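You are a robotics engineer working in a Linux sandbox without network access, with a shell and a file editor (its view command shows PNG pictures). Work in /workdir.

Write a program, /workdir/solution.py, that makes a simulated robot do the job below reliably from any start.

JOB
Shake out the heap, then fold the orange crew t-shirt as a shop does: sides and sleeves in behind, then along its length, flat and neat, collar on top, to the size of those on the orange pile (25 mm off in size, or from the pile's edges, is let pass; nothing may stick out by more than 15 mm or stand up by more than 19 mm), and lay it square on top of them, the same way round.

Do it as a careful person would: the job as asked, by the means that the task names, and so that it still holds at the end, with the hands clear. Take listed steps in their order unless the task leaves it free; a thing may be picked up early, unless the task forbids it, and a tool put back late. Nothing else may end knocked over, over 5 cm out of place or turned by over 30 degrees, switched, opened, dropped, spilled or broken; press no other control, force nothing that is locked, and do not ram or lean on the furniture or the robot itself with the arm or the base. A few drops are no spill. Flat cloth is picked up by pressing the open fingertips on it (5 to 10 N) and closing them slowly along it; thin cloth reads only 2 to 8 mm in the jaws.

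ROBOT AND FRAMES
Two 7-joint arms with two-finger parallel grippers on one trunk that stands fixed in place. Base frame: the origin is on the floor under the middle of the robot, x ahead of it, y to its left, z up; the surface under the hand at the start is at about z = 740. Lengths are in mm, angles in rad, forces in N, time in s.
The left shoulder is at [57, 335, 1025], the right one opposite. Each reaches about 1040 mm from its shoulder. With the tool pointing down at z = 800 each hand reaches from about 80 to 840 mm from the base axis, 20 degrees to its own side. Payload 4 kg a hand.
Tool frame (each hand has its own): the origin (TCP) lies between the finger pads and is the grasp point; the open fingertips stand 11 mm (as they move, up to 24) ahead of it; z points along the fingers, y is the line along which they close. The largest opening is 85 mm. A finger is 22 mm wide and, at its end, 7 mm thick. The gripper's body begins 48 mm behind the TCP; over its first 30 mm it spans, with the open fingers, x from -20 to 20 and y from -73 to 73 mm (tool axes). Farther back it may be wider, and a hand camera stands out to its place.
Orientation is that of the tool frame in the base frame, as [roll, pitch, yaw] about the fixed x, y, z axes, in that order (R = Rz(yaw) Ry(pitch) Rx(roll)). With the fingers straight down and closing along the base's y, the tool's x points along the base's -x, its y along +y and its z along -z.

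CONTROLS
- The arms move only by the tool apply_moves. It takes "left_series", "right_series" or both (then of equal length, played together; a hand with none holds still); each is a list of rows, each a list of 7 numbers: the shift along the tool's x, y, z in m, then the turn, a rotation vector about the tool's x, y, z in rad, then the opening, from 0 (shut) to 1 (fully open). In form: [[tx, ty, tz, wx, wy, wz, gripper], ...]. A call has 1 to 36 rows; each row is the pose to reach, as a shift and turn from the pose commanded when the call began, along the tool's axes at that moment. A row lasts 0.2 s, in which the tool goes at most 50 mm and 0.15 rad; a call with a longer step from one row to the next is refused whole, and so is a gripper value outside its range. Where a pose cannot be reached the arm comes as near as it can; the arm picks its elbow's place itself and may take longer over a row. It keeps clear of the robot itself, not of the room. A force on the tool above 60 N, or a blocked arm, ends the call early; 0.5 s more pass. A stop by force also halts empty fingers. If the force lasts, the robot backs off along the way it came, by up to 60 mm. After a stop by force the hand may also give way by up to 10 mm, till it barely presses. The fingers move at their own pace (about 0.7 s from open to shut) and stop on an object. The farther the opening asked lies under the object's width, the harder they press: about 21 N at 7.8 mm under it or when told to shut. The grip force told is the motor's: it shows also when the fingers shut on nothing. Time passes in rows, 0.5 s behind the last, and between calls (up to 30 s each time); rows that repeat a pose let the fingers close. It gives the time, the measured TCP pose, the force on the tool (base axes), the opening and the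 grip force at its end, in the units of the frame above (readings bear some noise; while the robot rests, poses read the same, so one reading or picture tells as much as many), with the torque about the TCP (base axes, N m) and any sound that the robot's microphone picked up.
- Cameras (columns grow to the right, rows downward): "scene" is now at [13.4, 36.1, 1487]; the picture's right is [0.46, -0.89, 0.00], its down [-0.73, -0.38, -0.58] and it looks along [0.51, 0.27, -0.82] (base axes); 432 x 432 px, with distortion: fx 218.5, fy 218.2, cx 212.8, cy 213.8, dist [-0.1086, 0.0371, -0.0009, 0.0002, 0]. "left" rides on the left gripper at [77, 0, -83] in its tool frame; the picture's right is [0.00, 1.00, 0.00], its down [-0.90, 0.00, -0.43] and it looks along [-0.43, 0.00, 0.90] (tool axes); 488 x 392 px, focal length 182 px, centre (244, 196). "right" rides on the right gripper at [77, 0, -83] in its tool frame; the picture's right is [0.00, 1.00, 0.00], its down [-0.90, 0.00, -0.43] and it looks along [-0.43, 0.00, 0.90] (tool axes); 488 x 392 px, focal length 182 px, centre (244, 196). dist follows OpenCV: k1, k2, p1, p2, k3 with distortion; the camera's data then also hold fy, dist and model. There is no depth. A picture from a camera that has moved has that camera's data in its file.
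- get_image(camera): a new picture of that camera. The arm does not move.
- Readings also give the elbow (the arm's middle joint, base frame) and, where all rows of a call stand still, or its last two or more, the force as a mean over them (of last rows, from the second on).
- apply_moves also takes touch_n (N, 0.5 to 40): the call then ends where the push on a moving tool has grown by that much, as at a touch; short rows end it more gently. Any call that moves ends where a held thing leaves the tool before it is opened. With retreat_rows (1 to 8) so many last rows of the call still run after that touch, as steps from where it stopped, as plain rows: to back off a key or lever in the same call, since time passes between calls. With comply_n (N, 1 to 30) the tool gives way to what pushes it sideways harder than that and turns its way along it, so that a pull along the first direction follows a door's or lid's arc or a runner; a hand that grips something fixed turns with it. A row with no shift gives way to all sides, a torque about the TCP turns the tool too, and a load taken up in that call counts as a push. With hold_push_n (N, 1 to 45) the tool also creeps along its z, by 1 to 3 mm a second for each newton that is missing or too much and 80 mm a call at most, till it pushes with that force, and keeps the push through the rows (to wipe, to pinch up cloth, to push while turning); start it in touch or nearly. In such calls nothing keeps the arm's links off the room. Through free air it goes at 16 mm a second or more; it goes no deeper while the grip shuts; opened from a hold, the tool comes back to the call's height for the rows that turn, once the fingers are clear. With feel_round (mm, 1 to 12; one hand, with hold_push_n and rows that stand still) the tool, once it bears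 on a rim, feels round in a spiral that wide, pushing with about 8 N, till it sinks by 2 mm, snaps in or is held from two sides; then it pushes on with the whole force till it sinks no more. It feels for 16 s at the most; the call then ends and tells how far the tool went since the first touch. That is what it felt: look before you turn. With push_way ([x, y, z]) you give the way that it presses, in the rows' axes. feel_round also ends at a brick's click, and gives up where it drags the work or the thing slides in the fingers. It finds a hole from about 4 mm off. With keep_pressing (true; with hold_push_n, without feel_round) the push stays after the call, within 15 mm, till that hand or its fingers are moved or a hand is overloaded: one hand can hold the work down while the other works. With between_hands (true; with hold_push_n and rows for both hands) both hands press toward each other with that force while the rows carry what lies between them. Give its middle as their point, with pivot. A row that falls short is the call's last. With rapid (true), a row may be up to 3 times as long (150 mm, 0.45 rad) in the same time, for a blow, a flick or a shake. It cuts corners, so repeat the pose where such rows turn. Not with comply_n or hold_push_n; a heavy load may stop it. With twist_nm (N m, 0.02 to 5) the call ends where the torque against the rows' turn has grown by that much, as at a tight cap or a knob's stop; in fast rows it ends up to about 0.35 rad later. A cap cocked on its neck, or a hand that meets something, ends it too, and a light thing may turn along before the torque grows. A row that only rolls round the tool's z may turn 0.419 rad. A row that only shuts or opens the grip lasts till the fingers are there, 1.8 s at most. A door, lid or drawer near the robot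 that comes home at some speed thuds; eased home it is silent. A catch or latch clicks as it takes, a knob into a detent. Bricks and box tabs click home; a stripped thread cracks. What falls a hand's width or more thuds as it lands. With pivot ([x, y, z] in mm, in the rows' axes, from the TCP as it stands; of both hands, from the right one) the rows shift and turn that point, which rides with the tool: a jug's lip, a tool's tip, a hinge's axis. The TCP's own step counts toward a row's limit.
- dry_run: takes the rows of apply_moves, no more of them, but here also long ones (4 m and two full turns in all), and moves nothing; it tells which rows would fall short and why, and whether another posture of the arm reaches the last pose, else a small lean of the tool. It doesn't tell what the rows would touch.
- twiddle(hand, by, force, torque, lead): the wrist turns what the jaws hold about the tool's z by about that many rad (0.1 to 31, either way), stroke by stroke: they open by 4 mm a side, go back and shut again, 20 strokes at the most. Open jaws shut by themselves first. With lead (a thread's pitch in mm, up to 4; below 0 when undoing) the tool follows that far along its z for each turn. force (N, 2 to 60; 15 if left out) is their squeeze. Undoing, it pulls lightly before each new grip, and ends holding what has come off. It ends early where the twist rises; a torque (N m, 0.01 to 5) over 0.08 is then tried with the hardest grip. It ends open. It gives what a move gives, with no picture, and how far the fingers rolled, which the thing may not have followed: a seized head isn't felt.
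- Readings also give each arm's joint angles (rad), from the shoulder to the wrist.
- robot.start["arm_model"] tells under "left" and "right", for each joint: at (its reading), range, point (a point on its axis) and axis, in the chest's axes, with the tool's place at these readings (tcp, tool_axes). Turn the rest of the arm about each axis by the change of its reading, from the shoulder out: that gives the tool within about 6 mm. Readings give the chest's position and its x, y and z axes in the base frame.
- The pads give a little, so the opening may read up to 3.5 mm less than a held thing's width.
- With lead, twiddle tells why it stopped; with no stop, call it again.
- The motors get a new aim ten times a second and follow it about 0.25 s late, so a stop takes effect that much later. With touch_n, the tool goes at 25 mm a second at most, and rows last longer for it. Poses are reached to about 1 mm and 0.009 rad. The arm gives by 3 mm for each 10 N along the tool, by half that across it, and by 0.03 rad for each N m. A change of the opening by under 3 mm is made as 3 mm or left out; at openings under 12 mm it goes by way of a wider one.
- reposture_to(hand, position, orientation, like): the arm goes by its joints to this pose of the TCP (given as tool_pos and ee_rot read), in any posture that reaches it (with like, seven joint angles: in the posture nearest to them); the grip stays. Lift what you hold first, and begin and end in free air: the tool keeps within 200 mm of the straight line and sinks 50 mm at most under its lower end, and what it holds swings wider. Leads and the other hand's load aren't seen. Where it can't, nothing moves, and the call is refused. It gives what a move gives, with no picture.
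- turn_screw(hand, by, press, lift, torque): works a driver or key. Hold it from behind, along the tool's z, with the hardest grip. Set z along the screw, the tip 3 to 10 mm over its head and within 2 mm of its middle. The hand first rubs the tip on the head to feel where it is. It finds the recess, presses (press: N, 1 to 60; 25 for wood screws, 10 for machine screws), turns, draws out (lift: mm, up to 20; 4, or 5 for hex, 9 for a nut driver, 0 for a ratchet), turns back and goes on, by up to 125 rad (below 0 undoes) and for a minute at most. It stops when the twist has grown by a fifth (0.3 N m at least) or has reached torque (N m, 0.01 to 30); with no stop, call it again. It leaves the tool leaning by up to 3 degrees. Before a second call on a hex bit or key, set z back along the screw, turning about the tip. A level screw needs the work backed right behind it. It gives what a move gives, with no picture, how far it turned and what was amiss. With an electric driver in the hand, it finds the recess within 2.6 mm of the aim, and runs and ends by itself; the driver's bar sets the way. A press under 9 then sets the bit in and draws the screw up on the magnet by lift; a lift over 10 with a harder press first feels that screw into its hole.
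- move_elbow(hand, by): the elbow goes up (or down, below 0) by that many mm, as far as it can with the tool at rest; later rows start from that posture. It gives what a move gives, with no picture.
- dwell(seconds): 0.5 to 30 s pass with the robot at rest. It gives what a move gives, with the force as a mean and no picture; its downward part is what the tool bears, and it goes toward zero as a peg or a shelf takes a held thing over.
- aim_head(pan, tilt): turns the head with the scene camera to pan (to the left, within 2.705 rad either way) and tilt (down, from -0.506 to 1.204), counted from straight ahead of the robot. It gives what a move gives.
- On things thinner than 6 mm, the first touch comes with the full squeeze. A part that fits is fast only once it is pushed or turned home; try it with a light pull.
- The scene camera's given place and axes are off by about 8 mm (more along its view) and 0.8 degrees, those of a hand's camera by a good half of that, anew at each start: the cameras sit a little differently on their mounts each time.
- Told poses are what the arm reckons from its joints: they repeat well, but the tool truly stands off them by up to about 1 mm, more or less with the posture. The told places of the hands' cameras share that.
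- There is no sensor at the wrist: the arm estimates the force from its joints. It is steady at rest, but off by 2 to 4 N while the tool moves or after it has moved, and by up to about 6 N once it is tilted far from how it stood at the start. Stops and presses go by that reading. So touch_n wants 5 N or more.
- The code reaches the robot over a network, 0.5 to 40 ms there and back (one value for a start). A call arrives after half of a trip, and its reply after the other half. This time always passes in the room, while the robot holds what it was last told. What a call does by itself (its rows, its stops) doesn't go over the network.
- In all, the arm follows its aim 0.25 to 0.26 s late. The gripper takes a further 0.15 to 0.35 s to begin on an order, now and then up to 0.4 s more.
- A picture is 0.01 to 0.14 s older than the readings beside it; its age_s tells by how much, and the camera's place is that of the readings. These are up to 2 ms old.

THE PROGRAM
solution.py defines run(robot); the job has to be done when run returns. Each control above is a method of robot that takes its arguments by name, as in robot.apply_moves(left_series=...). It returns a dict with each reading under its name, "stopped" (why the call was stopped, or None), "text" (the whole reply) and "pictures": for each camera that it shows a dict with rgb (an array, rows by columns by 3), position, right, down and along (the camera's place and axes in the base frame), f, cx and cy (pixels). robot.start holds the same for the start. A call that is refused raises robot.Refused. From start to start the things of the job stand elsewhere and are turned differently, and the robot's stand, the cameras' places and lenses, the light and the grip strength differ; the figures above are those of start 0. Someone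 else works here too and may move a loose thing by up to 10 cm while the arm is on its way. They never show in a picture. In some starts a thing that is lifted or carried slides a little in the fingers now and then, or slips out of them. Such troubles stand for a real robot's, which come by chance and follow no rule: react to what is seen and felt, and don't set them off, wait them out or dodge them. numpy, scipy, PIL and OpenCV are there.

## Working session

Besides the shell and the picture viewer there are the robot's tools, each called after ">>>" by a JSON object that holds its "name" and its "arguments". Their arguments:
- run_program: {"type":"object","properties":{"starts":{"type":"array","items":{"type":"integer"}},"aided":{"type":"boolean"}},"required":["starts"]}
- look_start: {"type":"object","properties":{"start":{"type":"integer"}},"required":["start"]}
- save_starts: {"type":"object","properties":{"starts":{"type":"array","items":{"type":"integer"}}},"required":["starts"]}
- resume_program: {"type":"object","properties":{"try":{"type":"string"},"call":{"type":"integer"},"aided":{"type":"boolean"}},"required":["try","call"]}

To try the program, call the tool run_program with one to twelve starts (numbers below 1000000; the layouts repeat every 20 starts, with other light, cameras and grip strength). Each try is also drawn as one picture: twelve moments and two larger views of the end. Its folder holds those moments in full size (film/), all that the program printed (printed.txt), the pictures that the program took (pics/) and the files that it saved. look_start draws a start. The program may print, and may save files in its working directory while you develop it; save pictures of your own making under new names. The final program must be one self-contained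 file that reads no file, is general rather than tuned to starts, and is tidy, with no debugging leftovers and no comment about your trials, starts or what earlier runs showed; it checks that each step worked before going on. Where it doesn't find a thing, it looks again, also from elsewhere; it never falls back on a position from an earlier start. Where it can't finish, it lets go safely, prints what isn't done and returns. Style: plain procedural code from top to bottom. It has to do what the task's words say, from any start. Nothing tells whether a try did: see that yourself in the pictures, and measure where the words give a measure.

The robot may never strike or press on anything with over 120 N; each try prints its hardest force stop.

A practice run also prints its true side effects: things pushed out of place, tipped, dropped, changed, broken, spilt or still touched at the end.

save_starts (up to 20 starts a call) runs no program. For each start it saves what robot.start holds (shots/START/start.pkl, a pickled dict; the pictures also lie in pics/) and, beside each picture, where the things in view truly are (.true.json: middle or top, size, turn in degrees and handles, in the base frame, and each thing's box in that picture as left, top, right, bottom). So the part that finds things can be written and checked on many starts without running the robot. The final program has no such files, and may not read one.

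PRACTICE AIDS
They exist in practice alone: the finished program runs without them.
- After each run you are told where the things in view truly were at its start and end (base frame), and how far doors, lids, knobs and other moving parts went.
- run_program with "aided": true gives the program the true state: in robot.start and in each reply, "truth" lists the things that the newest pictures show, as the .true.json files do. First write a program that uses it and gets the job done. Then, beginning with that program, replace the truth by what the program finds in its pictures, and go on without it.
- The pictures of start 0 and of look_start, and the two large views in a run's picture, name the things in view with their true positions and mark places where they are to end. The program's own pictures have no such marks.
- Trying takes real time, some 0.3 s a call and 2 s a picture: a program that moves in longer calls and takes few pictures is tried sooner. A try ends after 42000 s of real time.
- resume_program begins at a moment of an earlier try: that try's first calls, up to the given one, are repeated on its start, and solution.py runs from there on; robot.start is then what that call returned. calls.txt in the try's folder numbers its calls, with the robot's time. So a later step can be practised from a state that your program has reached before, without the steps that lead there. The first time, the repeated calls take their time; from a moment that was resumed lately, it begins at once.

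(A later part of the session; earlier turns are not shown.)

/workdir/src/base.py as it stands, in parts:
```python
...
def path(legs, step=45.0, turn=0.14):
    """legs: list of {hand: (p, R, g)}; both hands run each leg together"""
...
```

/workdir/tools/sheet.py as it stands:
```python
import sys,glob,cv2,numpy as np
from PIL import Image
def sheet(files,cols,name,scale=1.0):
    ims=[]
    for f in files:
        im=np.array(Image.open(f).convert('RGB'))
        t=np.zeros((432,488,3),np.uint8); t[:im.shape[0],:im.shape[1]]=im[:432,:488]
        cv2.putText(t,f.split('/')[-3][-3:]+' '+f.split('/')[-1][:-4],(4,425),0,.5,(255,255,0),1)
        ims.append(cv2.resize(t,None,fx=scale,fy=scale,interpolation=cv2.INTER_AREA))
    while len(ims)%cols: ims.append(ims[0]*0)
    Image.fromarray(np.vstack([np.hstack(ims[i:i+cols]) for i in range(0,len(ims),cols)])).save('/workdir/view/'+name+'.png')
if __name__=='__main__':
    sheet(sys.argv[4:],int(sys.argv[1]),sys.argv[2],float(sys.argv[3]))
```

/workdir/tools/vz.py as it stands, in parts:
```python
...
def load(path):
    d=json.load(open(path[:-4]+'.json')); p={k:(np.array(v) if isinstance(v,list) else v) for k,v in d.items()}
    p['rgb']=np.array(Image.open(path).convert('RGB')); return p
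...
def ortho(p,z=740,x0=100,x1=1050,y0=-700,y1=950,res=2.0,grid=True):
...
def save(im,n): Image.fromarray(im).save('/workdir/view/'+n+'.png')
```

View /workdir/view/a.png

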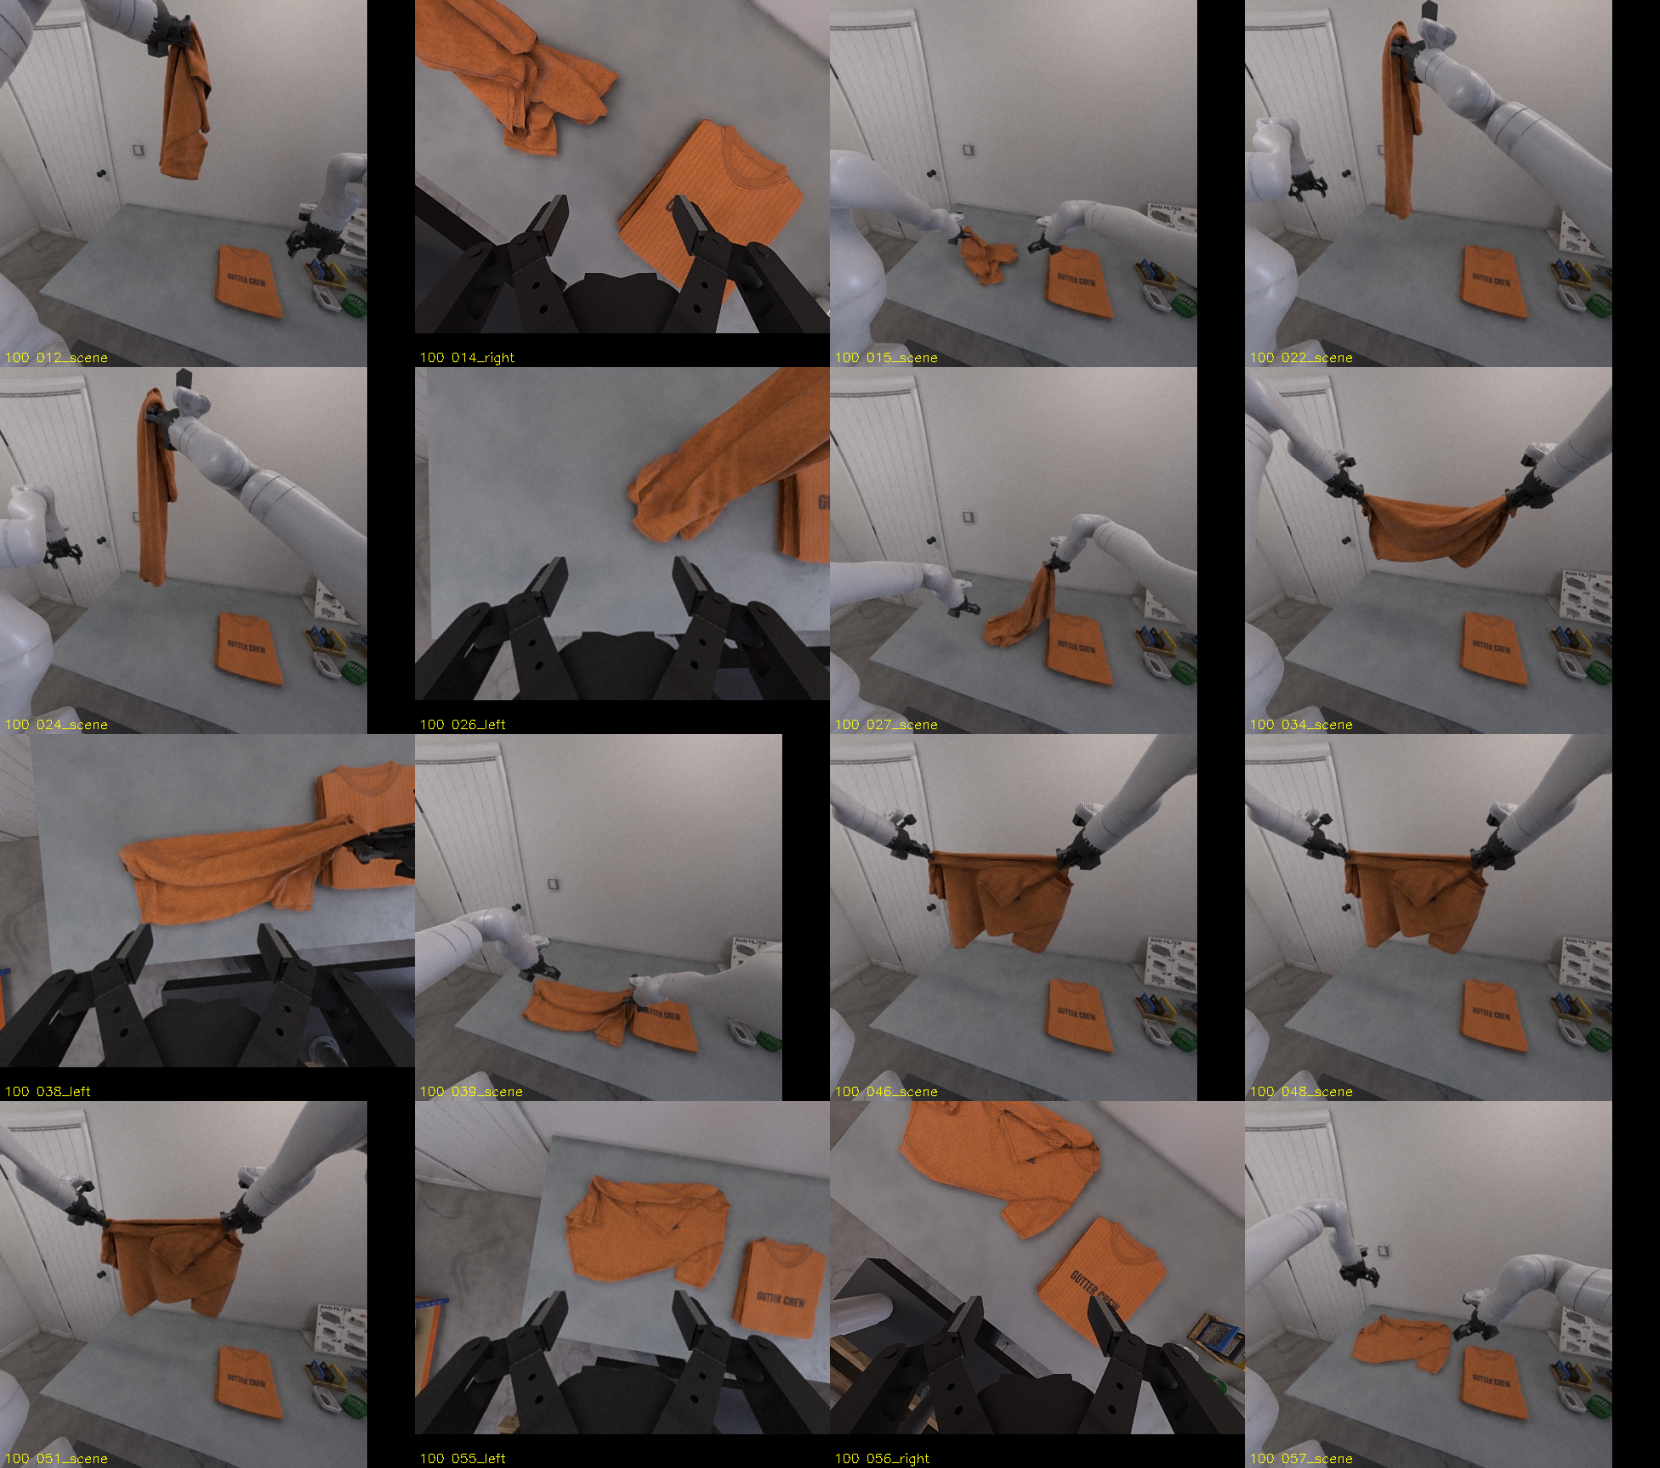

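```bash
cd /workdir; python3 tools/sheet.py 4 a 0.85 $(ls runs/005_start101/pics/*.png | tail -20); python3 tools/sheet.py 4 b 0.85 $(ls runs/005_start106/pics/*.png | tail -8) $(ls runs/005_start107/pics/*.png | tail -8)
```

```text
(no output)
```

View /workdir/view/a.png

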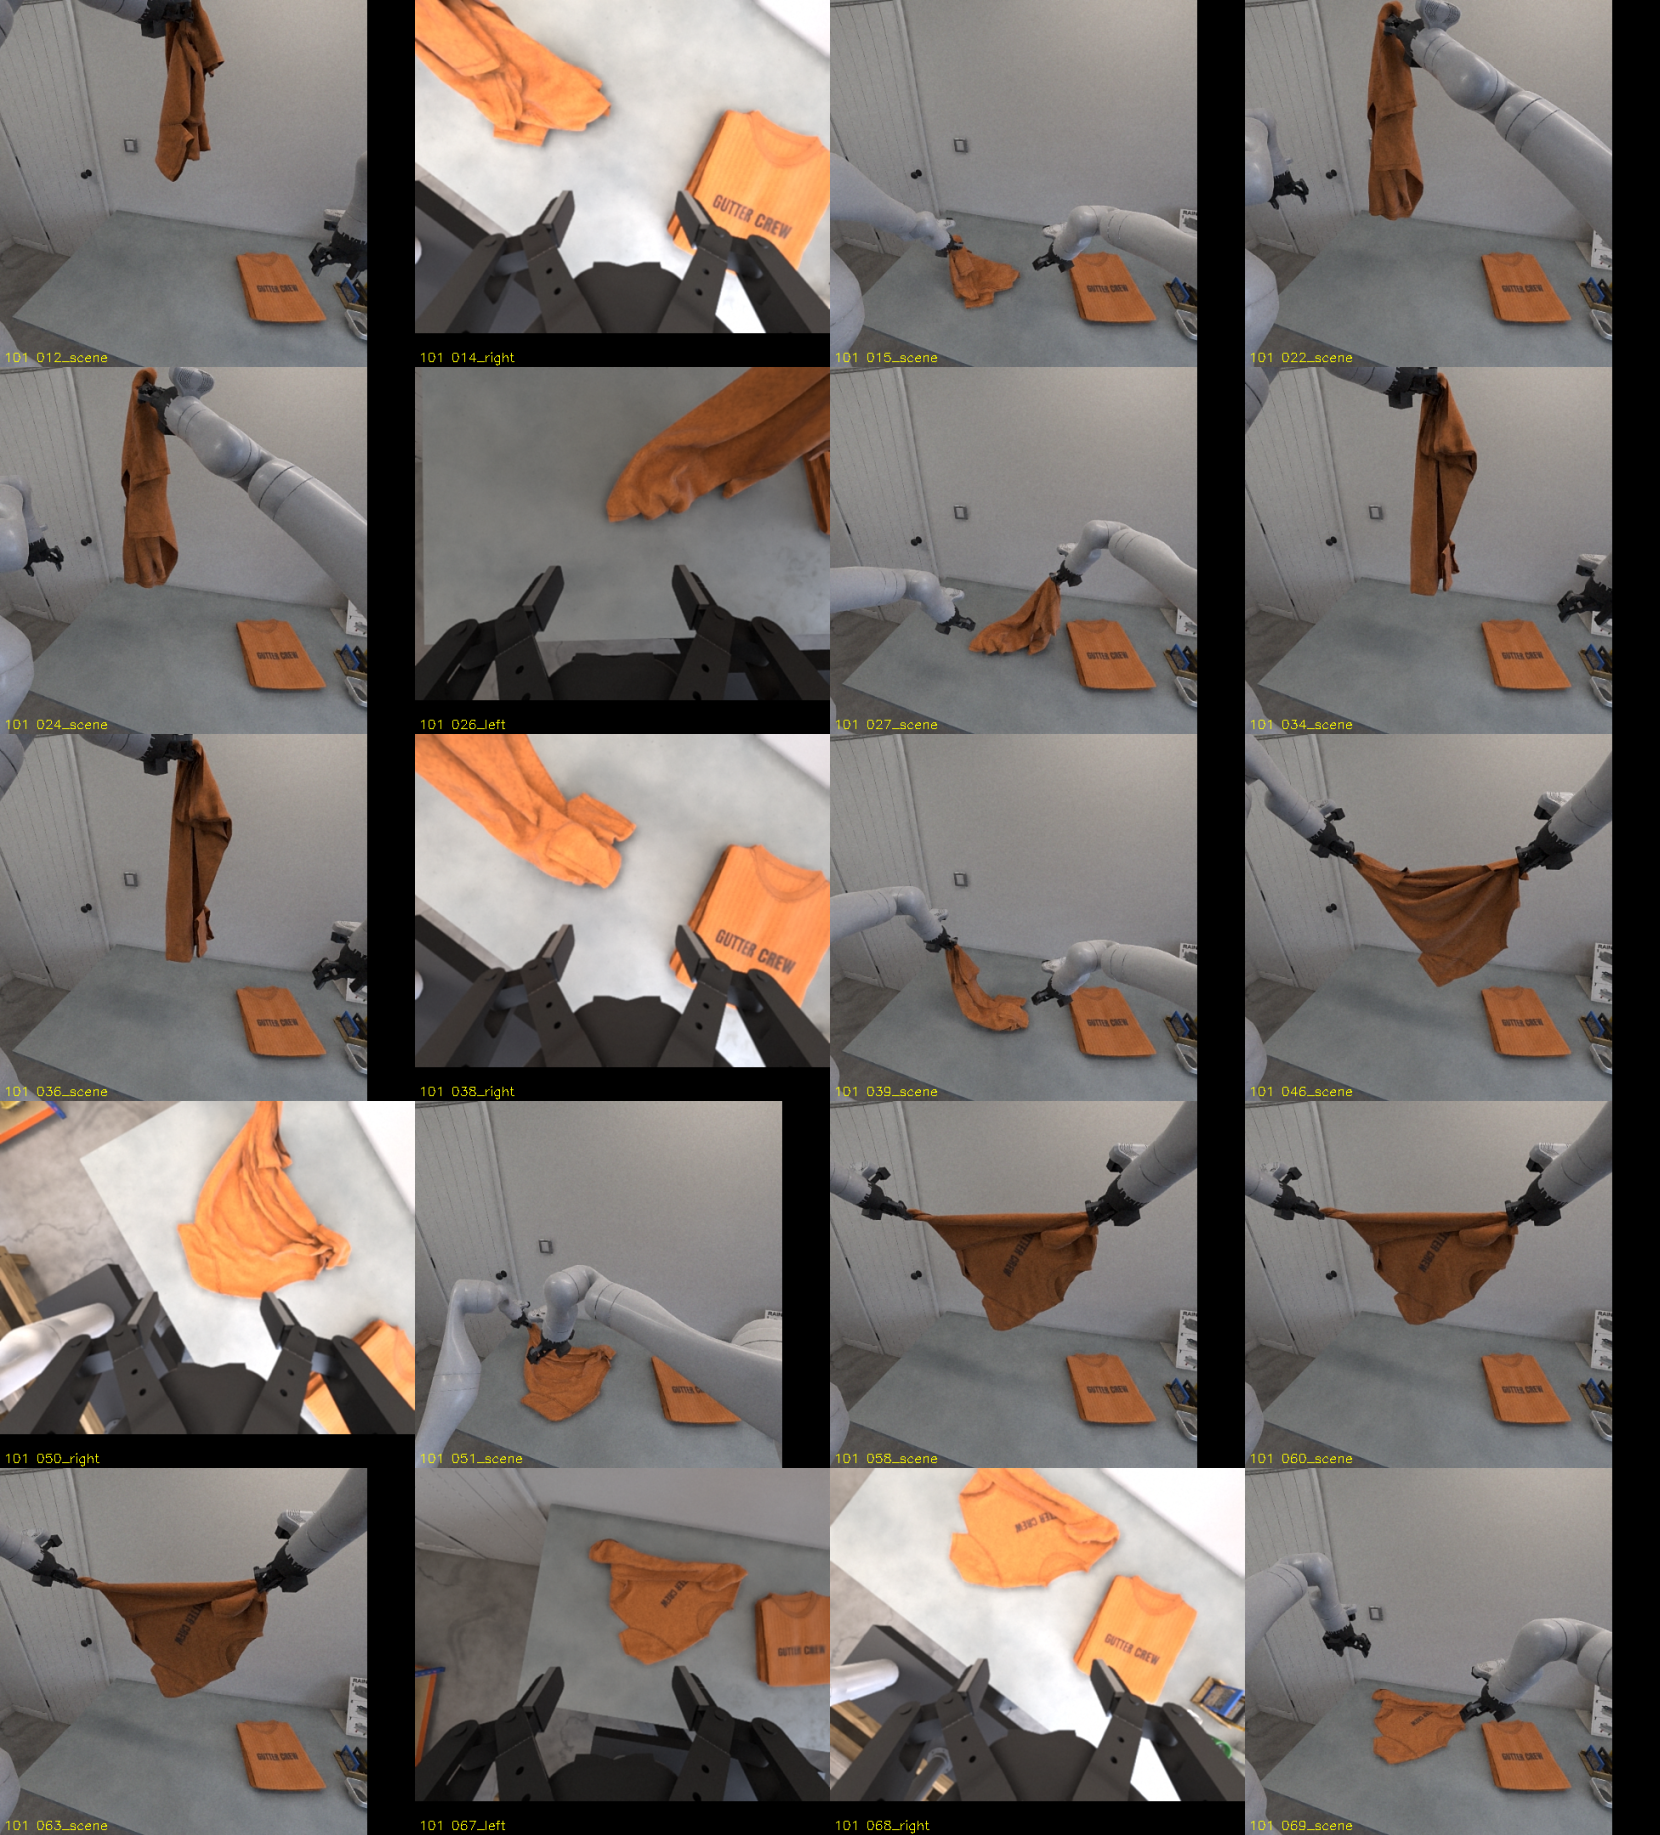

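View /workdir/view/b.png

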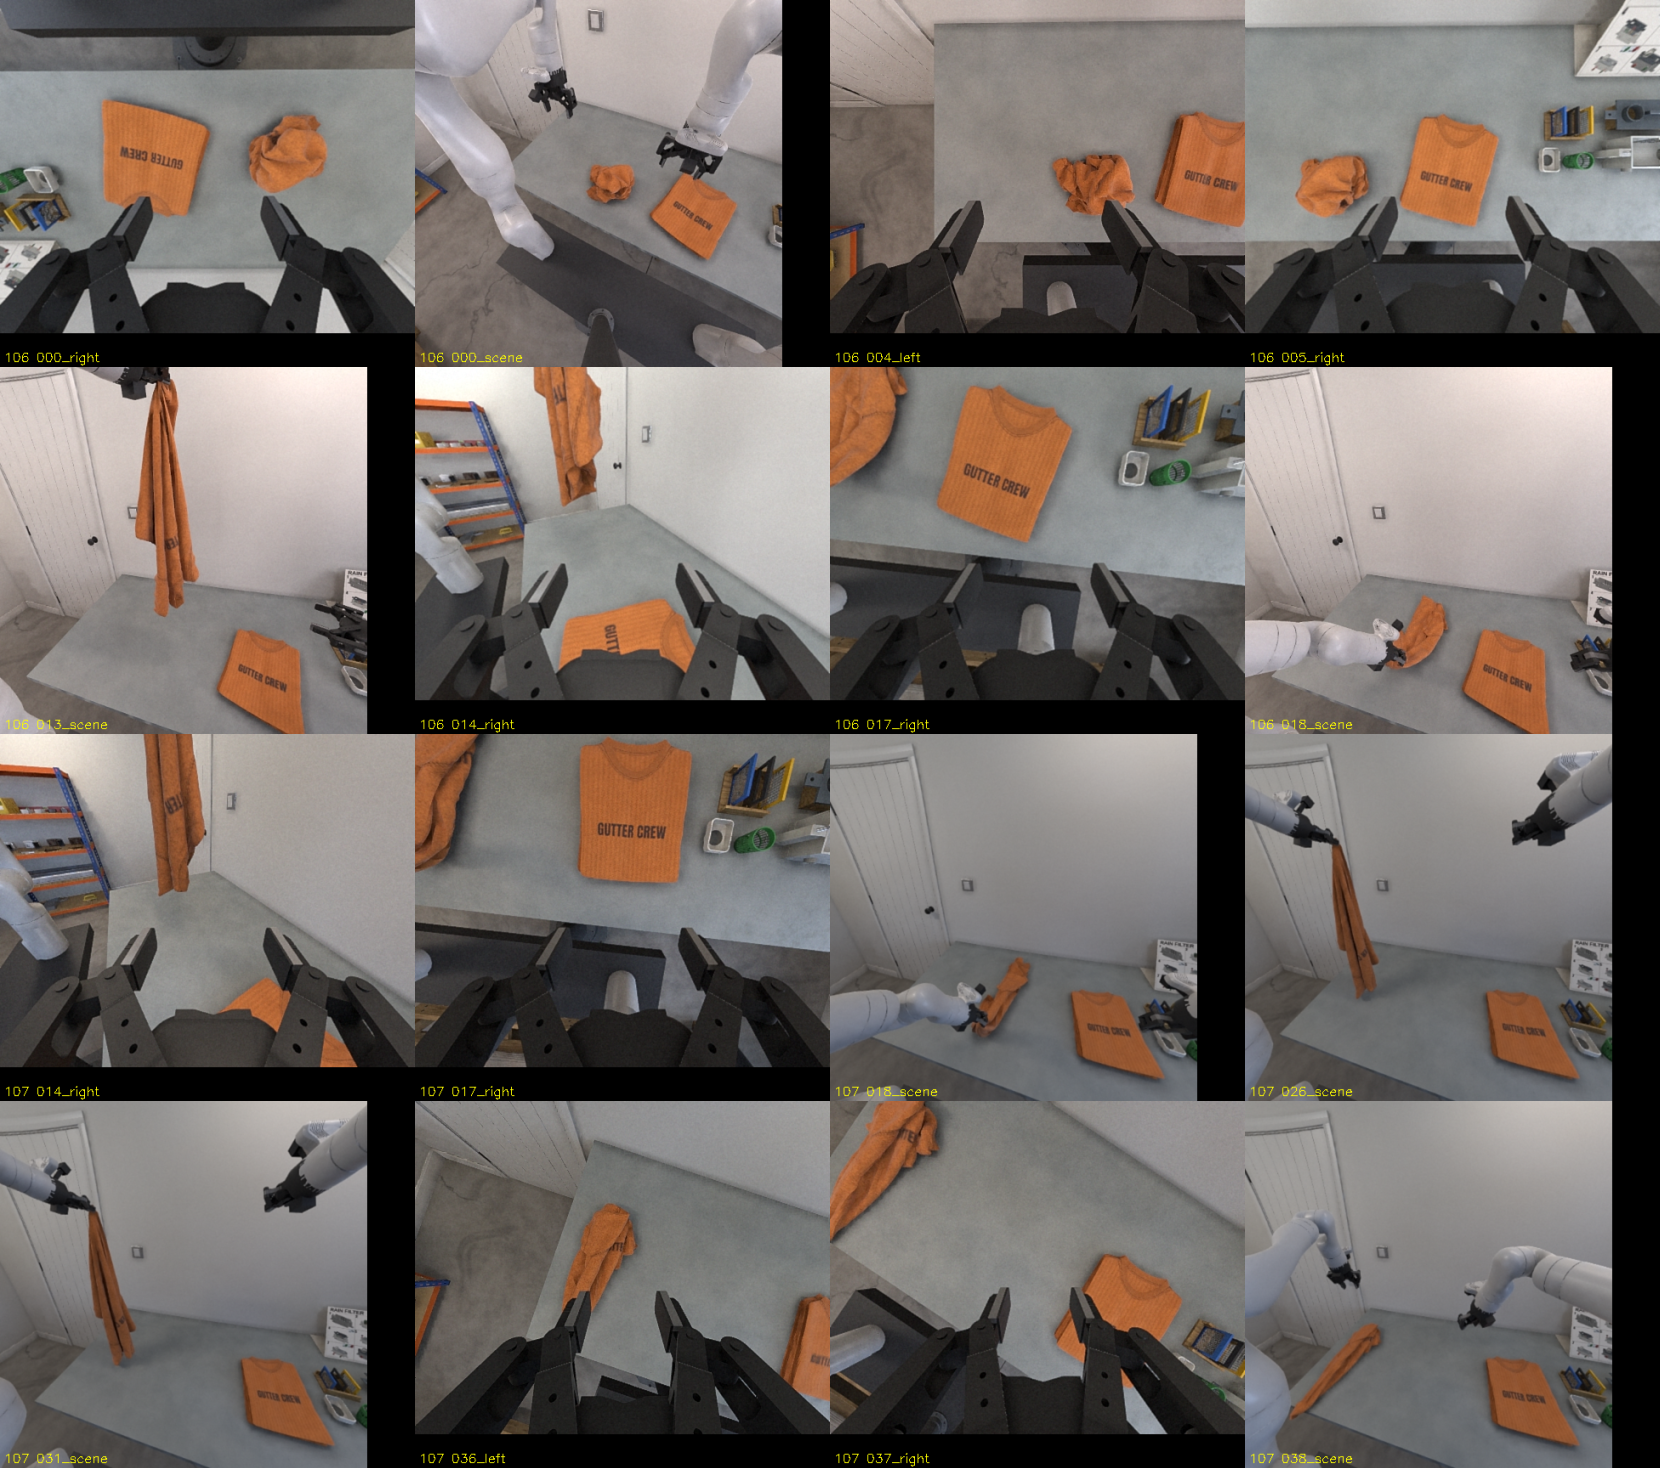

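```bash
cd /workdir; cat > /tmp/a.py <<'E'
import sys; sys.path.insert(0,'tools')
from vz import *
a=ortho(load('runs/005_start101/pics/067_left.png'),743,x0=300,x1=1000,y0=-50,y1=750,res=1.1)
b=ortho(load('runs/005_start101/pics/068_right.png'),743,x0=300,x1=1000,y0=-50,y1=750,res=1.1)
c=ortho(load('runs/005_start100/pics/055_left.png'),743,x0=300,x1=1000,y0=-50,y1=750,res=1.1)
d=ortho(load('runs/005_start100/pics/056_right.png'),743,x0=300,x1=1000,y0=-50,y1=750,res=1.1)
save(np.vstack([np.hstack([a,b]),np.hstack([c,d])]),'a')
E
python3 /tmp/a.py;  grep "truth {" runs/005_start101/printed.txt | tail -3 | cut -c1-600
```

```text
   truth {'centre': [614.0, 221.0, 1362.0], 'top_z': 1499.0, 'own_corners': [[693.0, 396.0, 1395.0], [632.0, 361.0, 1433.0], [655.0, 229.0, 1025.0], [597.0, -52.0, 1470.0]], 'lies_open': 0.15, 'neck': [612.0, -26.0, 1271.0]}
   truth {'centre': [614.0, 220.0, 1346.0], 'top_z': 1493.0, 'own_corners': [[690.0, 399.0, 1372.0], [625.0, 362.0, 1405.0], [644.0, 223.0, 998.0], [598.0, -39.0, 1467.0]], 'lies_open': 0.14, 'neck': [618.0, -39.0, 1265.0]}
   truth {'centre': [778.0, 294.0, 751.0], 'top_z': 791.0, 'own_corners': [[819.0, 466.0, 741.0], [858.0, 415.0, 741.0], [508.0, 315.0, 741.0], [871.0, 42.0, 756.0]], 'lies_open': 0.5, 'neck': [693.0, 53.0, 742.0]}
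```

View /workdir/view/a.png

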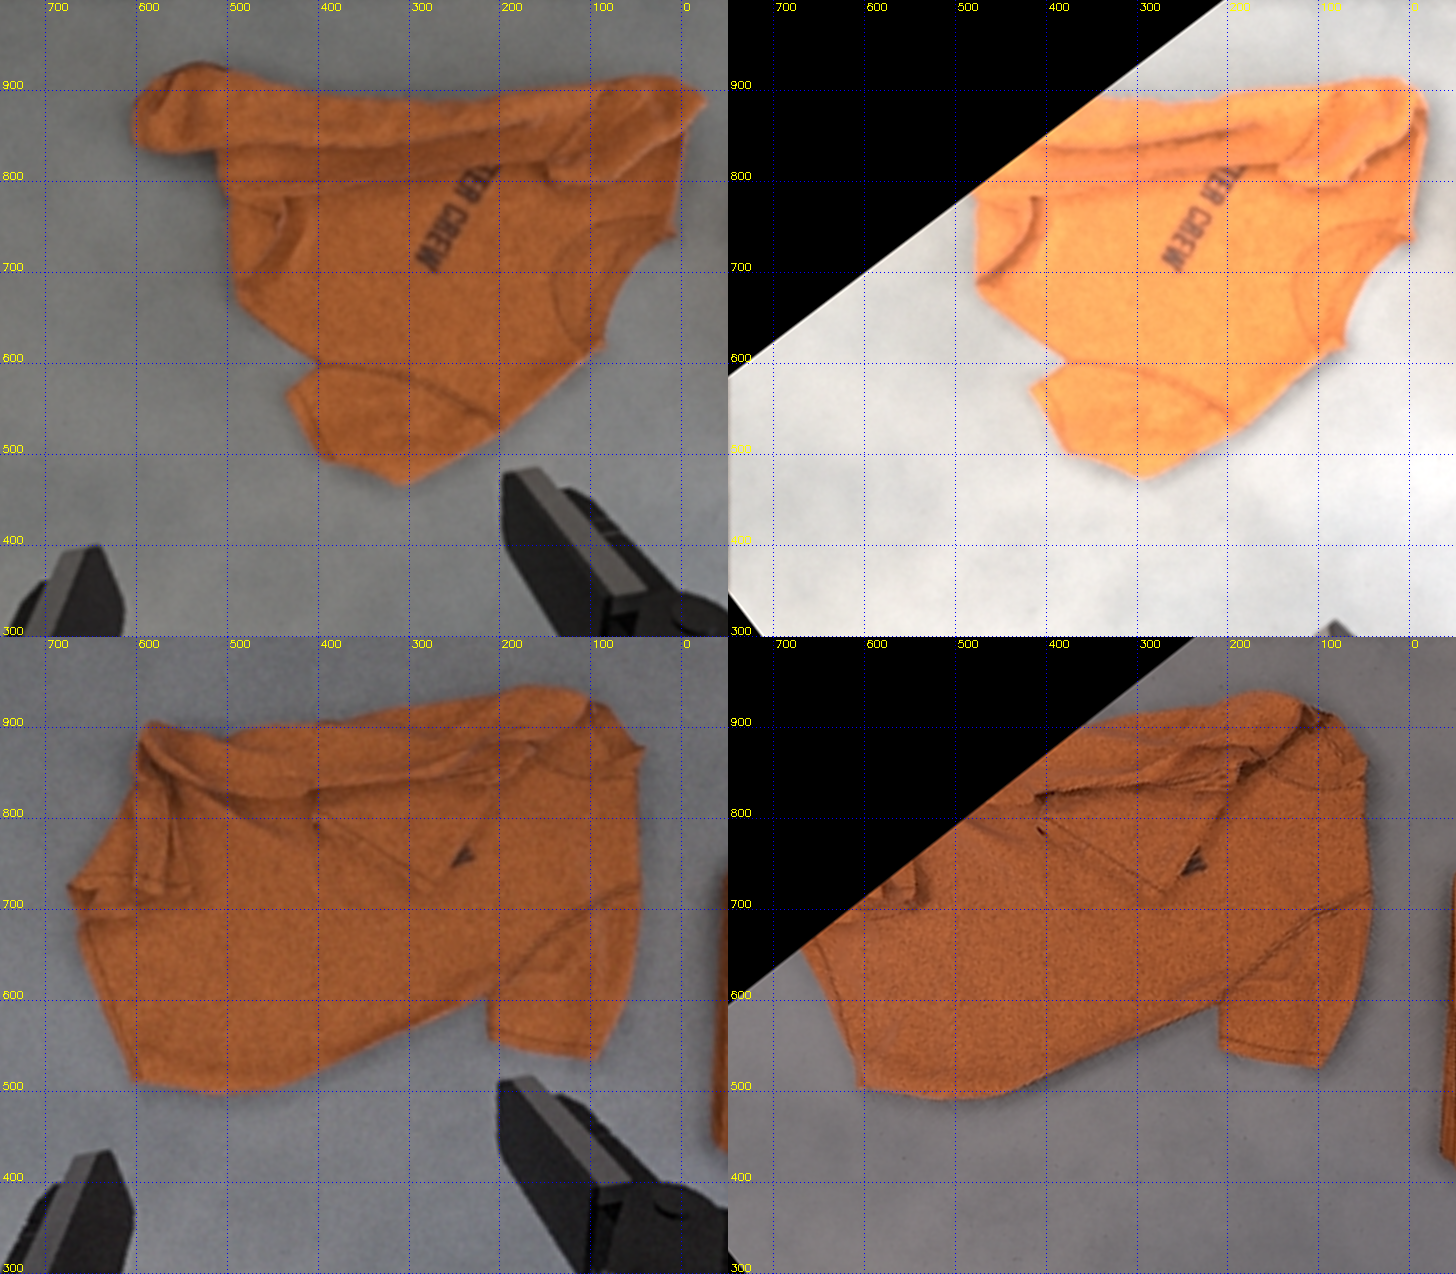

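```bash
cd /workdir; wc -l sim/*.py; cat sim/cloth.py; cat sim/kern.py
```

```text
   82 sim/cloth.py
  143 sim/jit.py
  155 sim/kern.py
   41 sim/kin.py
  199 sim/mock.py
  620 total
import numpy as np, cv2, os
from scipy.spatial import Delaunay
import jit
K=jit.build(os.path.dirname(os.path.abspath(__file__))+'/kern.py')
GEO=dict(hem=(250,0),pit=(250,470),cuff=(335,440),tip=(410,585),sh=(235,675),neck=(90,715),fd=85,bd=20)
PAR=dict(h=24.,B=5e-6,rho=0.2,th=0.0024,mu_c=0.5,mu_t=0.5,mu_g=1.5,damp=1.2,air=0.25,bd=0.02,comp=0.01)
def seg(a,b,h):
    a,b=np.array(a,float),np.array(b,float); n=max(1,int(round(np.linalg.norm(b-a)/h))); return [a+(b-a)*k/n for k in range(n)]
def mesh(g,h):
    m=lambda p:(-p[0],p[1]); pts=[]; tris=[]; side=[]; idx={}
    for s,dep in ((0,g['fd']),(1,g['bd'])):
        B=[]; nx,ny=g['neck']; na=int(round((np.pi*(nx+dep)/2+20)/h/2))*2
        arc=[np.array([nx*np.cos(t),ny-dep*np.sin(t)]) for t in np.linspace(0,np.pi,na+1)[:-1]]
        R=[g[k] for k in('hem','pit','cuff','tip','sh','neck')]; Lf=[m(p) for p in R[::-1]]
        for i in range(5): B+=[(p,i!=2 or k==0) for k,p in enumerate(seg(R[i],R[i+1],h))]
        B+=[(p,k==0) for k,p in enumerate(arc)]
        for i in range(5): B+=[(p,i!=2 or k==0) for k,p in enumerate(seg(Lf[i],Lf[i+1],h))]
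        B+=[(p,k==0) for k,p in enumerate(seg(Lf[-1],R[0],h))]
        poly=np.array([p for p,_ in B],np.float32); P=list(B)
        for j,y in enumerate(np.arange(h*.866,900,h*.866)):
            for x in np.arange(-30,30)*h+(j%2)*h/2+s*h/2*0:
                if cv2.pointPolygonTest(poly,(float(x),float(y)),True)>.55*h: P.append((np.array([x,y]),False))
        ids=[]
        for p,sh in P:
            k=(round(p[0],2),round(p[1],2),-1 if sh else s)
            if k not in idx: idx[k]=len(pts); pts.append([p[0],p[1],0 if sh else 1-2*s])
            ids.append(idx[k])
        Q=np.array([p for p,_ in P])
        for t in Delaunay(Q).simplices:
            c=Q[t].mean(0)
            if cv2.pointPolygonTest(poly,(float(c[0]),float(c[1])),True)>1: tris.append([ids[k] for k in (t if s==0 else t[::-1])]); side.append(s)
    tris=np.array(tris); side=np.array(side); pts=np.array(pts)
    _,keep=np.unique(np.sort(tris,1),axis=0,return_index=True)
    return pts,tris[np.sort(keep)].astype(np.int32),side[np.sort(keep)]
BOX=np.array([[x,y,z] for x in(0,1) for y in(0,1) for z in(0,1)],float)
BT=np.array([[0,1,3],[0,3,2],[4,6,7],[4,7,5],[0,4,5],[0,5,1],[2,3,7],[2,7,6],[0,2,6],[0,6,4],[1,5,7],[1,7,3]])
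def tipz(w): return 11+57*(np.sqrt(1-(0.652-(85-w)/114)**2)-0.758)*13/13.5
def fingers(w):
    t=tipz(w); o=[]
    for s in(-1,1):
        o.append(BOX*[22,s*7,38]+[-11,s*w/2,t-38]); b=BOX*[24,s*16,40]+[-12,s*(w/2+3),t-78]; o.append(b)
    return np.vstack(o)
def v4(a): a=np.asarray(a,float); return np.ascontiguousarray(np.concatenate([a,np.zeros(a.shape[:-1]+(4-a.shape[-1],))],-1))
def edges(tr): return np.unique(np.sort(np.vstack([tr[:,[0,1]],tr[:,[1,2]],tr[:,[0,2]]]),1),axis=0)
class Cloth:
    def __init__(s,geo=GEO,par=PAR):
        s.geo,s.P=geo,par; s.uv,s.tr,s.side=mesh(geo,par['h']); s.nc=nc=len(s.uv); s.n=n=nc+64; U=s.uv[:,:2]/1000
        gt=np.vstack([BT+nc+8*k for k in range(8)]); s.alltr=np.vstack([s.tr,gt]).astype(np.int32)
        e=edges(s.tr); s.ne=len(e); s.el=np.linalg.norm(U[e[:,0]]-U[e[:,1]],axis=1); s.ed=np.vstack([e,edges(gt)]).astype(np.int32)
        a,b=U[s.tr[:,1]]-U[s.tr[:,0]],U[s.tr[:,2]]-U[s.tr[:,0]]; ar=np.abs(a[:,0]*b[:,1]-a[:,1]*b[:,0])/2
        s.w0=np.r_[np.full(nc,nc/(ar.sum()*par['rho'])),np.zeros(64)]; s.w=s.w0.copy(); adj={}
        for k,t in enumerate(s.tr):
            for i in range(3): adj.setdefault(tuple(sorted((t[i],t[(i+1)%3]))),[]).append((k,t[(i+2)%3]))
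        bi=[];bw=[]; cot=lambda a,b:a@b/abs(a[0]*b[1]-a[1]*b[0])
        for (i,j),l in adj.items():
            for p in range(len(l)):
              for q in range(p):
                if s.side[l[p][0]]!=s.side[l[q][0]]: continue
                c,d=l[p][1],l[q][1]; e0=U[j]-U[i]; c1,c2,c3,c4=cot(e0,U[c]-U[i]),cot(e0,U[d]-U[i]),cot(-e0,U[c]-U[j]),cot(-e0,U[d]-U[j])
                k=np.array([c3+c4,c1+c2,-c1-c3,-c2-c4])*np.sqrt(par['B']/(ar[l[p][0]]+ar[l[q][0]])); mx=np.abs(k).max(); lim=np.sqrt(par['B']/(.866*(par['h']/1000)**2))*2
                bi.append([i,j,c,d]); bw.append(k*min(1,lim/mx))
        s.bi=np.array(bi,np.int32); s.bw=np.array(bw); s.x=np.zeros((n,4)); s.v=np.zeros((n,4)); s.xp=s.x.copy(); s.fo=s.x.copy(); s.x[nc:,:3]=3+np.random.rand(64,3)*.01
        s.grp=np.r_[np.zeros(nc),np.repeat(np.arange(4),16)].astype(np.int32); s.out=np.zeros((8,4))
        s.par=np.array([5e-4,par['th'],par['mu_c'],par['mu_t'],par['mu_g'],par['damp'],.74,par['comp'],1e-4]); s.cap=np.zeros((2,4)); s.ncap=0
        s.box=np.array([[.6425,-.21,1,0,.3975,1.,.74,.70],[9,9,1,0,.186,.143,.779,.7],[0.03,0,1,0,.125,.48,.85,.80]]).ravel()
        s.lo=np.zeros((len(s.ed),4)); s.hi=s.lo.copy(); s.st=np.zeros(16385,np.int32); s.it=np.zeros(600000,np.int32)
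        s.ci=np.zeros((60000,4),np.int32); s.cw=np.zeros((60000,4)); s.cn=s.cw.copy(); s.hk=np.zeros(2*262144); s.hn=np.zeros((262144,4)); s.tick=5; s.m=0
        near=lambda p,sd=0:int(np.argmin(np.linalg.norm(s.uv-[p[0],p[1],sd],axis=1))); g=geo
        s.keys=[near((-g['hem'][0],0)),near(g['hem']),near((-g['tip'][0],g['tip'][1])),near(g['tip']),near((0,g['neck'][1]-g['bd']),-1)]
    def flat(s,c,yaw,up=1,z=745):
        u=s.uv[:,:2]-[0,s.geo['neck'][1]/2]; f=np.array([np.cos(yaw),np.sin(yaw)]); r=np.array([f[1],-f[0]])*up
        s.x[:s.nc,:2]=(c+u[:,:1]*r+u[:,1:]*f)/1000; s.x[:s.nc,2]=(z+up*s.uv[:,2]*1.5)/1000; s.v[:]=0
    def step(s,k=1):
        T=0.004; th=s.par[1]
        for _ in range(k):
            s.tick+=1
            K.grid(s.x,s.v,s.alltr,3,len(s.alltr),th+.001,T,s.lo,s.hi,s.st,s.it)
            m=K.vf(s.x,s.v,s.w,s.n,s.nc,s.alltr,th,T,s.lo,s.hi,s.st,s.it,s.ci,s.cw,s.cn,s.hk,s.hn,s.tick)
            K.grid(s.x,s.v,s.ed,2,len(s.ed),th/2+.0004,T,s.lo,s.hi,s.st,s.it)
            s.m=m=K.ee(m,s.x,s.v,s.w,s.nc,s.ed,th,T,s.lo,s.hi,s.st,s.it,s.ci,s.cw,s.cn,s.hk,s.hn,s.tick)
            K.forces(s.x,s.v,s.fo,s.nc,s.bi,s.bw,len(s.bi),s.P['bd']*.1,s.tr,len(s.tr),s.P['air'])
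            for j in range(5): K.sub(s.x,s.v,s.xp,s.w,s.fo,s.n,s.nc,s.ed,s.el,s.ne,m,s.ci,s.cw,s.cn,s.par,s.cap,s.ncap,s.box,s.grp,s.out)
HS=16384
KS=262144
CELL=0.04
def _cell(i:i,j:i,k:i)->i:
    return ((i*73856093)^(j*19349663)^(k*83492791))&(HS-1)
def _ci(a:f)->i:
    return int(a/CELL+100.0)
def _c01(a:f)->f:
    return min(max(a,0.0),1.0)
def _ptri(p:v,a:v,b:v,c:v)->v:
    ab=b-a; ac=c-a; ap=p-a
    d1=dot(ab,ap); d2=dot(ac,ap)
    if d1<=0 and d2<=0: return vec(1,0,0)
    bp=p-b; d3=dot(ab,bp); d4=dot(ac,bp)
    if d3>=0 and d4<=d3: return vec(0,1,0)
    vc=d1*d4-d3*d2
    if vc<=0 and d1>=0 and d3<=0:
        t=d1/(d1-d3); return vec(1-t,t,0)
    cp=p-c; d5=dot(ab,cp); d6=dot(ac,cp)
    if d6>=0 and d5<=d6: return vec(0,0,1)
    vb=d5*d2-d1*d6
    if vb<=0 and d2>=0 and d6<=0:
        t=d2/(d2-d6); return vec(1-t,0,t)
    va=d3*d6-d5*d4
    if va<=0 and d4-d3>=0 and d5-d6>=0:
        t=(d4-d3)/(d4-d3+d5-d6); return vec(0,1-t,t)
    t=1/(va+vb+vc)
    return vec(va*t,vb*t,vc*t)
def grid(x:P,v:P,pr:I,k:i,n:i,pad:f,T:f,lo:P,hi:P,st:I,it:I):
    for c in range(HS+1): st[c]=0
    for e in range(n):
        l=vec(9,9,9); h=vec(-9,-9,-9)
        for j in range(k):
            p=x[pr[e*k+j]]; q=p+v[pr[e*k+j]]*T
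            l=min(l,min(p,q)); h=max(h,max(p,q))
        lo[e]=l-vec(pad,pad,pad); hi[e]=h+vec(pad,pad,pad)
    for ps in range(2):
        for e in range(n):
            l=lo[e]; h=hi[e]
            for a in range(_ci(l.x),_ci(h.x)+1):
                for b in range(_ci(l.y),_ci(h.y)+1):
                    for d in range(_ci(l.z),_ci(h.z)+1):
                        c=_cell(a,b,d)
                        if ps==0: st[c]+=1
                        else:
                            st[c]-=1; it[st[c]]=e
        if ps==0:
            for c in range(HS): st[c+1]+=st[c]
def _add(m:i,key:i,i0:i,i1:i,i2:i,i3:i,b:v,inner:i,x:P,v:P,w:F,th:f,T:f,ci:I,cw:P,cn:P,hk:F,hn:P,tick:i)->i:
    d=x[i0]*b.x+x[i1]*b.y+x[i2]*b.z+x[i3]*b.w
    l=sqrt(dot(d,d))+1e-12; n=d/l
    rv=v[i0]*b.x+v[i1]*b.y+v[i2]*b.z+v[i3]*b.w
    if l>th+0.0006+max(0.0,-dot(rv,n))*T or m>=59990: return m
    s=(key*2654435761//7)&(KS-1)
    if inner==1 and hk[2*s]==key and hk[2*s+1]>=tick-1 and dot(hn[s],n)<-0.5: n=-n
    hk[2*s]=key; hk[2*s+1]=tick; hn[s]=n
    if w[i0]+w[i1]+w[i2]+w[i3]==0: return m
    ci[4*m]=i0; ci[4*m+1]=i1; ci[4*m+2]=i2; ci[4*m+3]=i3; cw[m]=b; cn[m]=n
    return m+1
def vf(x:P,v:P,w:F,n:i,nc:i,tr:I,th:f,T:f,lo:P,hi:P,st:I,it:I,ci:I,cw:P,cn:P,hk:F,hn:P,tick:i)->i:
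    m=0
    for i in range(n):
        p=x[i]; q=p+v[i]*T; l=min(p,q); h=max(p,q); c=_cell(_ci(p.x),_ci(p.y),_ci(p.z))
        for k in range(st[c],st[c+1]):
            t=it[k]; g=max(lo[t]-h,l-hi[t])
            if max(g.x,max(g.y,g.z))>0: continue
            a=tr[3*t]; b=tr[3*t+1]; d=tr[3*t+2]
            if a==i or b==i or d==i or (a>=nc and i>=nc): continue
            u=_ptri(p,x[a],x[b],x[d])
            m=_add(m,i*8192+t+1,i,a,b,d,vec(1,-u.x,-u.y,-u.z),min(u.x,min(u.y,u.z))>0,x,v,w,th,T,ci,cw,cn,hk,hn,tick)
    return m
def ee(m:i,x:P,v:P,w:F,nc:i,ed:I,th:f,T:f,lo:P,hi:P,st:I,it:I,ci:I,cw:P,cn:P,hk:F,hn:P,tick:i)->i:
    for c in range(HS):
        for k in range(st[c],st[c+1]):
            e=it[k]; le=lo[e]; he=hi[e]; a=ed[2*e]; b=ed[2*e+1]; d1=x[b]-x[a]; aa=dot(d1,d1)
            for j in range(k+1,st[c+1]):
                o=it[j]; l=max(le,lo[o]); g=l-min(he,hi[o])
                if max(g.x,max(g.y,g.z))>0: continue
                p=ed[2*o]; q=ed[2*o+1]
                if p==a or p==b or q==a or q==b or (a>=nc and p>=nc): continue
                if _cell(_ci(l.x),_ci(l.y),_ci(l.z))!=c: continue
                d2=x[q]-x[p]; r=x[a]-x[p]; e2=dot(d2,d2); bb=dot(d1,d2); den=aa*e2-bb*bb
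                if den<1e-3*aa*e2: continue
                ff=dot(d2,r); cc=dot(d1,r); s=(bb*ff-cc*e2)/den; t=(aa*ff-bb*cc)/den
                if s<=0 or s>=1 or t<=0 or t>=1: continue
                m=_add(m,(e+8192)*16384+o,a,b,p,q,vec(1-s,s,t-1,-t),1,x,v,w,th,T,ci,cw,cn,hk,hn,tick)
    return m
def forces(x:P,v:P,fo:P,nc:i,bi:I,bw:P,nb:i,bd:f,tr:I,nt:i,air:f):
    for i in range(nc): fo[i]=vec(0,0,0)
    for k in range(nb):
        a=bi[4*k]; b=bi[4*k+1]; c=bi[4*k+2]; d=bi[4*k+3]; u=bw[k]
        r=(x[a]+v[a]*bd)*u.x+(x[b]+v[b]*bd)*u.y+(x[c]+v[c]*bd)*u.z+(x[d]+v[d]*bd)*u.w
        fo[a]-=r*u.x; fo[b]-=r*u.y; fo[c]-=r*u.z; fo[d]-=r*u.w
    for k in range(nt):
        a=tr[3*k]; b=tr[3*k+1]; c=tr[3*k+2]; n=cross(x[b]-x[a],x[c]-x[a]); l=sqrt(dot(n,n))+1e-12; n=n/l
        s=dot(v[a]+v[b]+v[c],n)/3; r=n*(s*(abs(s)+0.3)*air*l/6)
        fo[a]-=r; fo[b]-=r; fo[c]-=r
def sub(x:P,v:P,xp:P,w:F,fo:P,n:i,nc:i,ed:I,el:F,ne:i,m:i,ci:I,cw:P,cn:P,par:F,cap:P,ncap:i,box:F,grp:I,out:P):
    dt=par[0]; th=par[1]; ztab=par[6]; dm=1-par[5]*dt
    for i in range(n):
        xp[i]=x[i]
        if w[i]>0: v[i]=v[i]*dm+(fo[i]*w[i]+vec(0,0,-9.81))*dt
        x[i]+=v[i]*dt
    for k in range(ne):
        a=ed[2*k]; b=ed[2*k+1]; s=w[a]+w[b]
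        if s>0:
            d=x[b]-x[a]; l=sqrt(dot(d,d))+1e-12; c=l-el[k]
            if c<0: c*=par[7]
            d=d*(c/(l*s)); x[a]+=d*w[a]; x[b]-=d*w[b]
    for k in range(m):
        a=ci[4*k]; b=ci[4*k+1]; e=ci[4*k+2]; g=ci[4*k+3]; u=cw[k]; nn=cn[k]
        d=x[a]*u.x+x[b]*u.y+x[e]*u.z+x[g]*u.w; c=th-dot(d,nn)
        if c>0:
            s=w[a]*u.x*u.x+w[b]*u.y*u.y+w[e]*u.z*u.z+w[g]*u.w*u.w
            if s>500:
                r=d-(xp[a]*u.x+xp[b]*u.y+xp[e]*u.z+xp[g]*u.w); rn=dot(r,nn); c=min(c,max(0.0,-rn)+par[8])
                r=r-nn*rn; l=sqrt(dot(r,r))+1e-15; mu=par[2]
                if a>=nc or g>=nc: mu=par[4]
                d=(nn*c-r*min(1.0,mu*c/l))/s
                x[a]+=d*(u.x*w[a]); x[b]+=d*(u.y*w[b]); x[e]+=d*(u.z*w[e]); x[g]+=d*(u.w*w[g])
                if a>=nc: out[grp[a]]+=d
                if g>=nc: out[grp[g]]-=d
    for i in range(nc):
        if w[i]>0:
            p=x[i]
            for k in range(ncap):
                a0=cap[2*k]; ax=cap[2*k+1]; t=_c01(dot(p-a0,ax)/dot(ax,ax)); d=p-a0-ax*t; l=sqrt(dot(d,d))
                if l<a0.w:
                    d=vec(d.x,d.y,d.z); p+=d*(min(a0.w-l,0.0005)/l); out[7]+=vec(1,0,0)
            for k in range(3):
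                o=8*k; qx=(p.x-box[o])*box[o+2]+(p.y-box[o+1])*box[o+3]; qy=(p.y-box[o+1])*box[o+2]-(p.x-box[o])*box[o+3]
                cx=box[o+4]+th-abs(qx); cy=box[o+5]+th-abs(qy); c=box[o+6]+th*0.5-p.z
                if min(c,min(cx,cy))>0 and p.z>box[o+7]:
                    nn=vec(0,0,1)
                    if cx<c and cx<cy:
                        c=cx; nn=vec(box[o+2],box[o+3],0)*(1.0 if qx>0 else -1.0)
                    elif cy<c:
                        c=cy; nn=vec(-box[o+3],box[o+2],0)*(1.0 if qy>0 else -1.0)
                    r=p-xp[i]; r=r-nn*dot(r,nn); l=sqrt(dot(r,r))+1e-15
                    p+=nn*c-r*min(1.0,par[3]*c/l)
            x[i]=p; v[i]=(p-xp[i])/dt
def raster(s:P,at:P,tr:I,nt:i,W:i,H:i,zb:F,ob:P,ib:I,id0:i):
    for t in range(nt):
        a=s[tr[3*t]]; b=s[tr[3*t+1]]; c=s[tr[3*t+2]]
        if min(a.z,min(b.z,c.z))<=0: continue
        ar=(b.x-a.x)*(c.y-a.y)-(b.y-a.y)*(c.x-a.x)
        if abs(ar)<1e-9: continue
        l=min(a,min(b,c)); h=max(a,max(b,c))
        for y in range(int(max(l.y,0.0)),int(min(h.y+1,H))):
            for xx in range(int(max(l.x,0.0)),int(min(h.x+1,W))):
                u=((b.x-xx)*(c.y-y)-(b.y-y)*(c.x-xx))/ar; q=((c.x-xx)*(a.y-y)-(c.y-y)*(a.x-xx))/ar; r=1-u-q
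                if min(u,min(q,r))<0: continue
                u=u/a.z; q=q/b.z; r=r/c.z; z=1/(u+q+r)
                if z<zb[y*W+xx]:
                    zb[y*W+xx]=z; ob[y*W+xx]=(at[3*t]*u+at[3*t+1]*q+at[3*t+2]*r)*z; ib[y*W+xx]=id0+t
```

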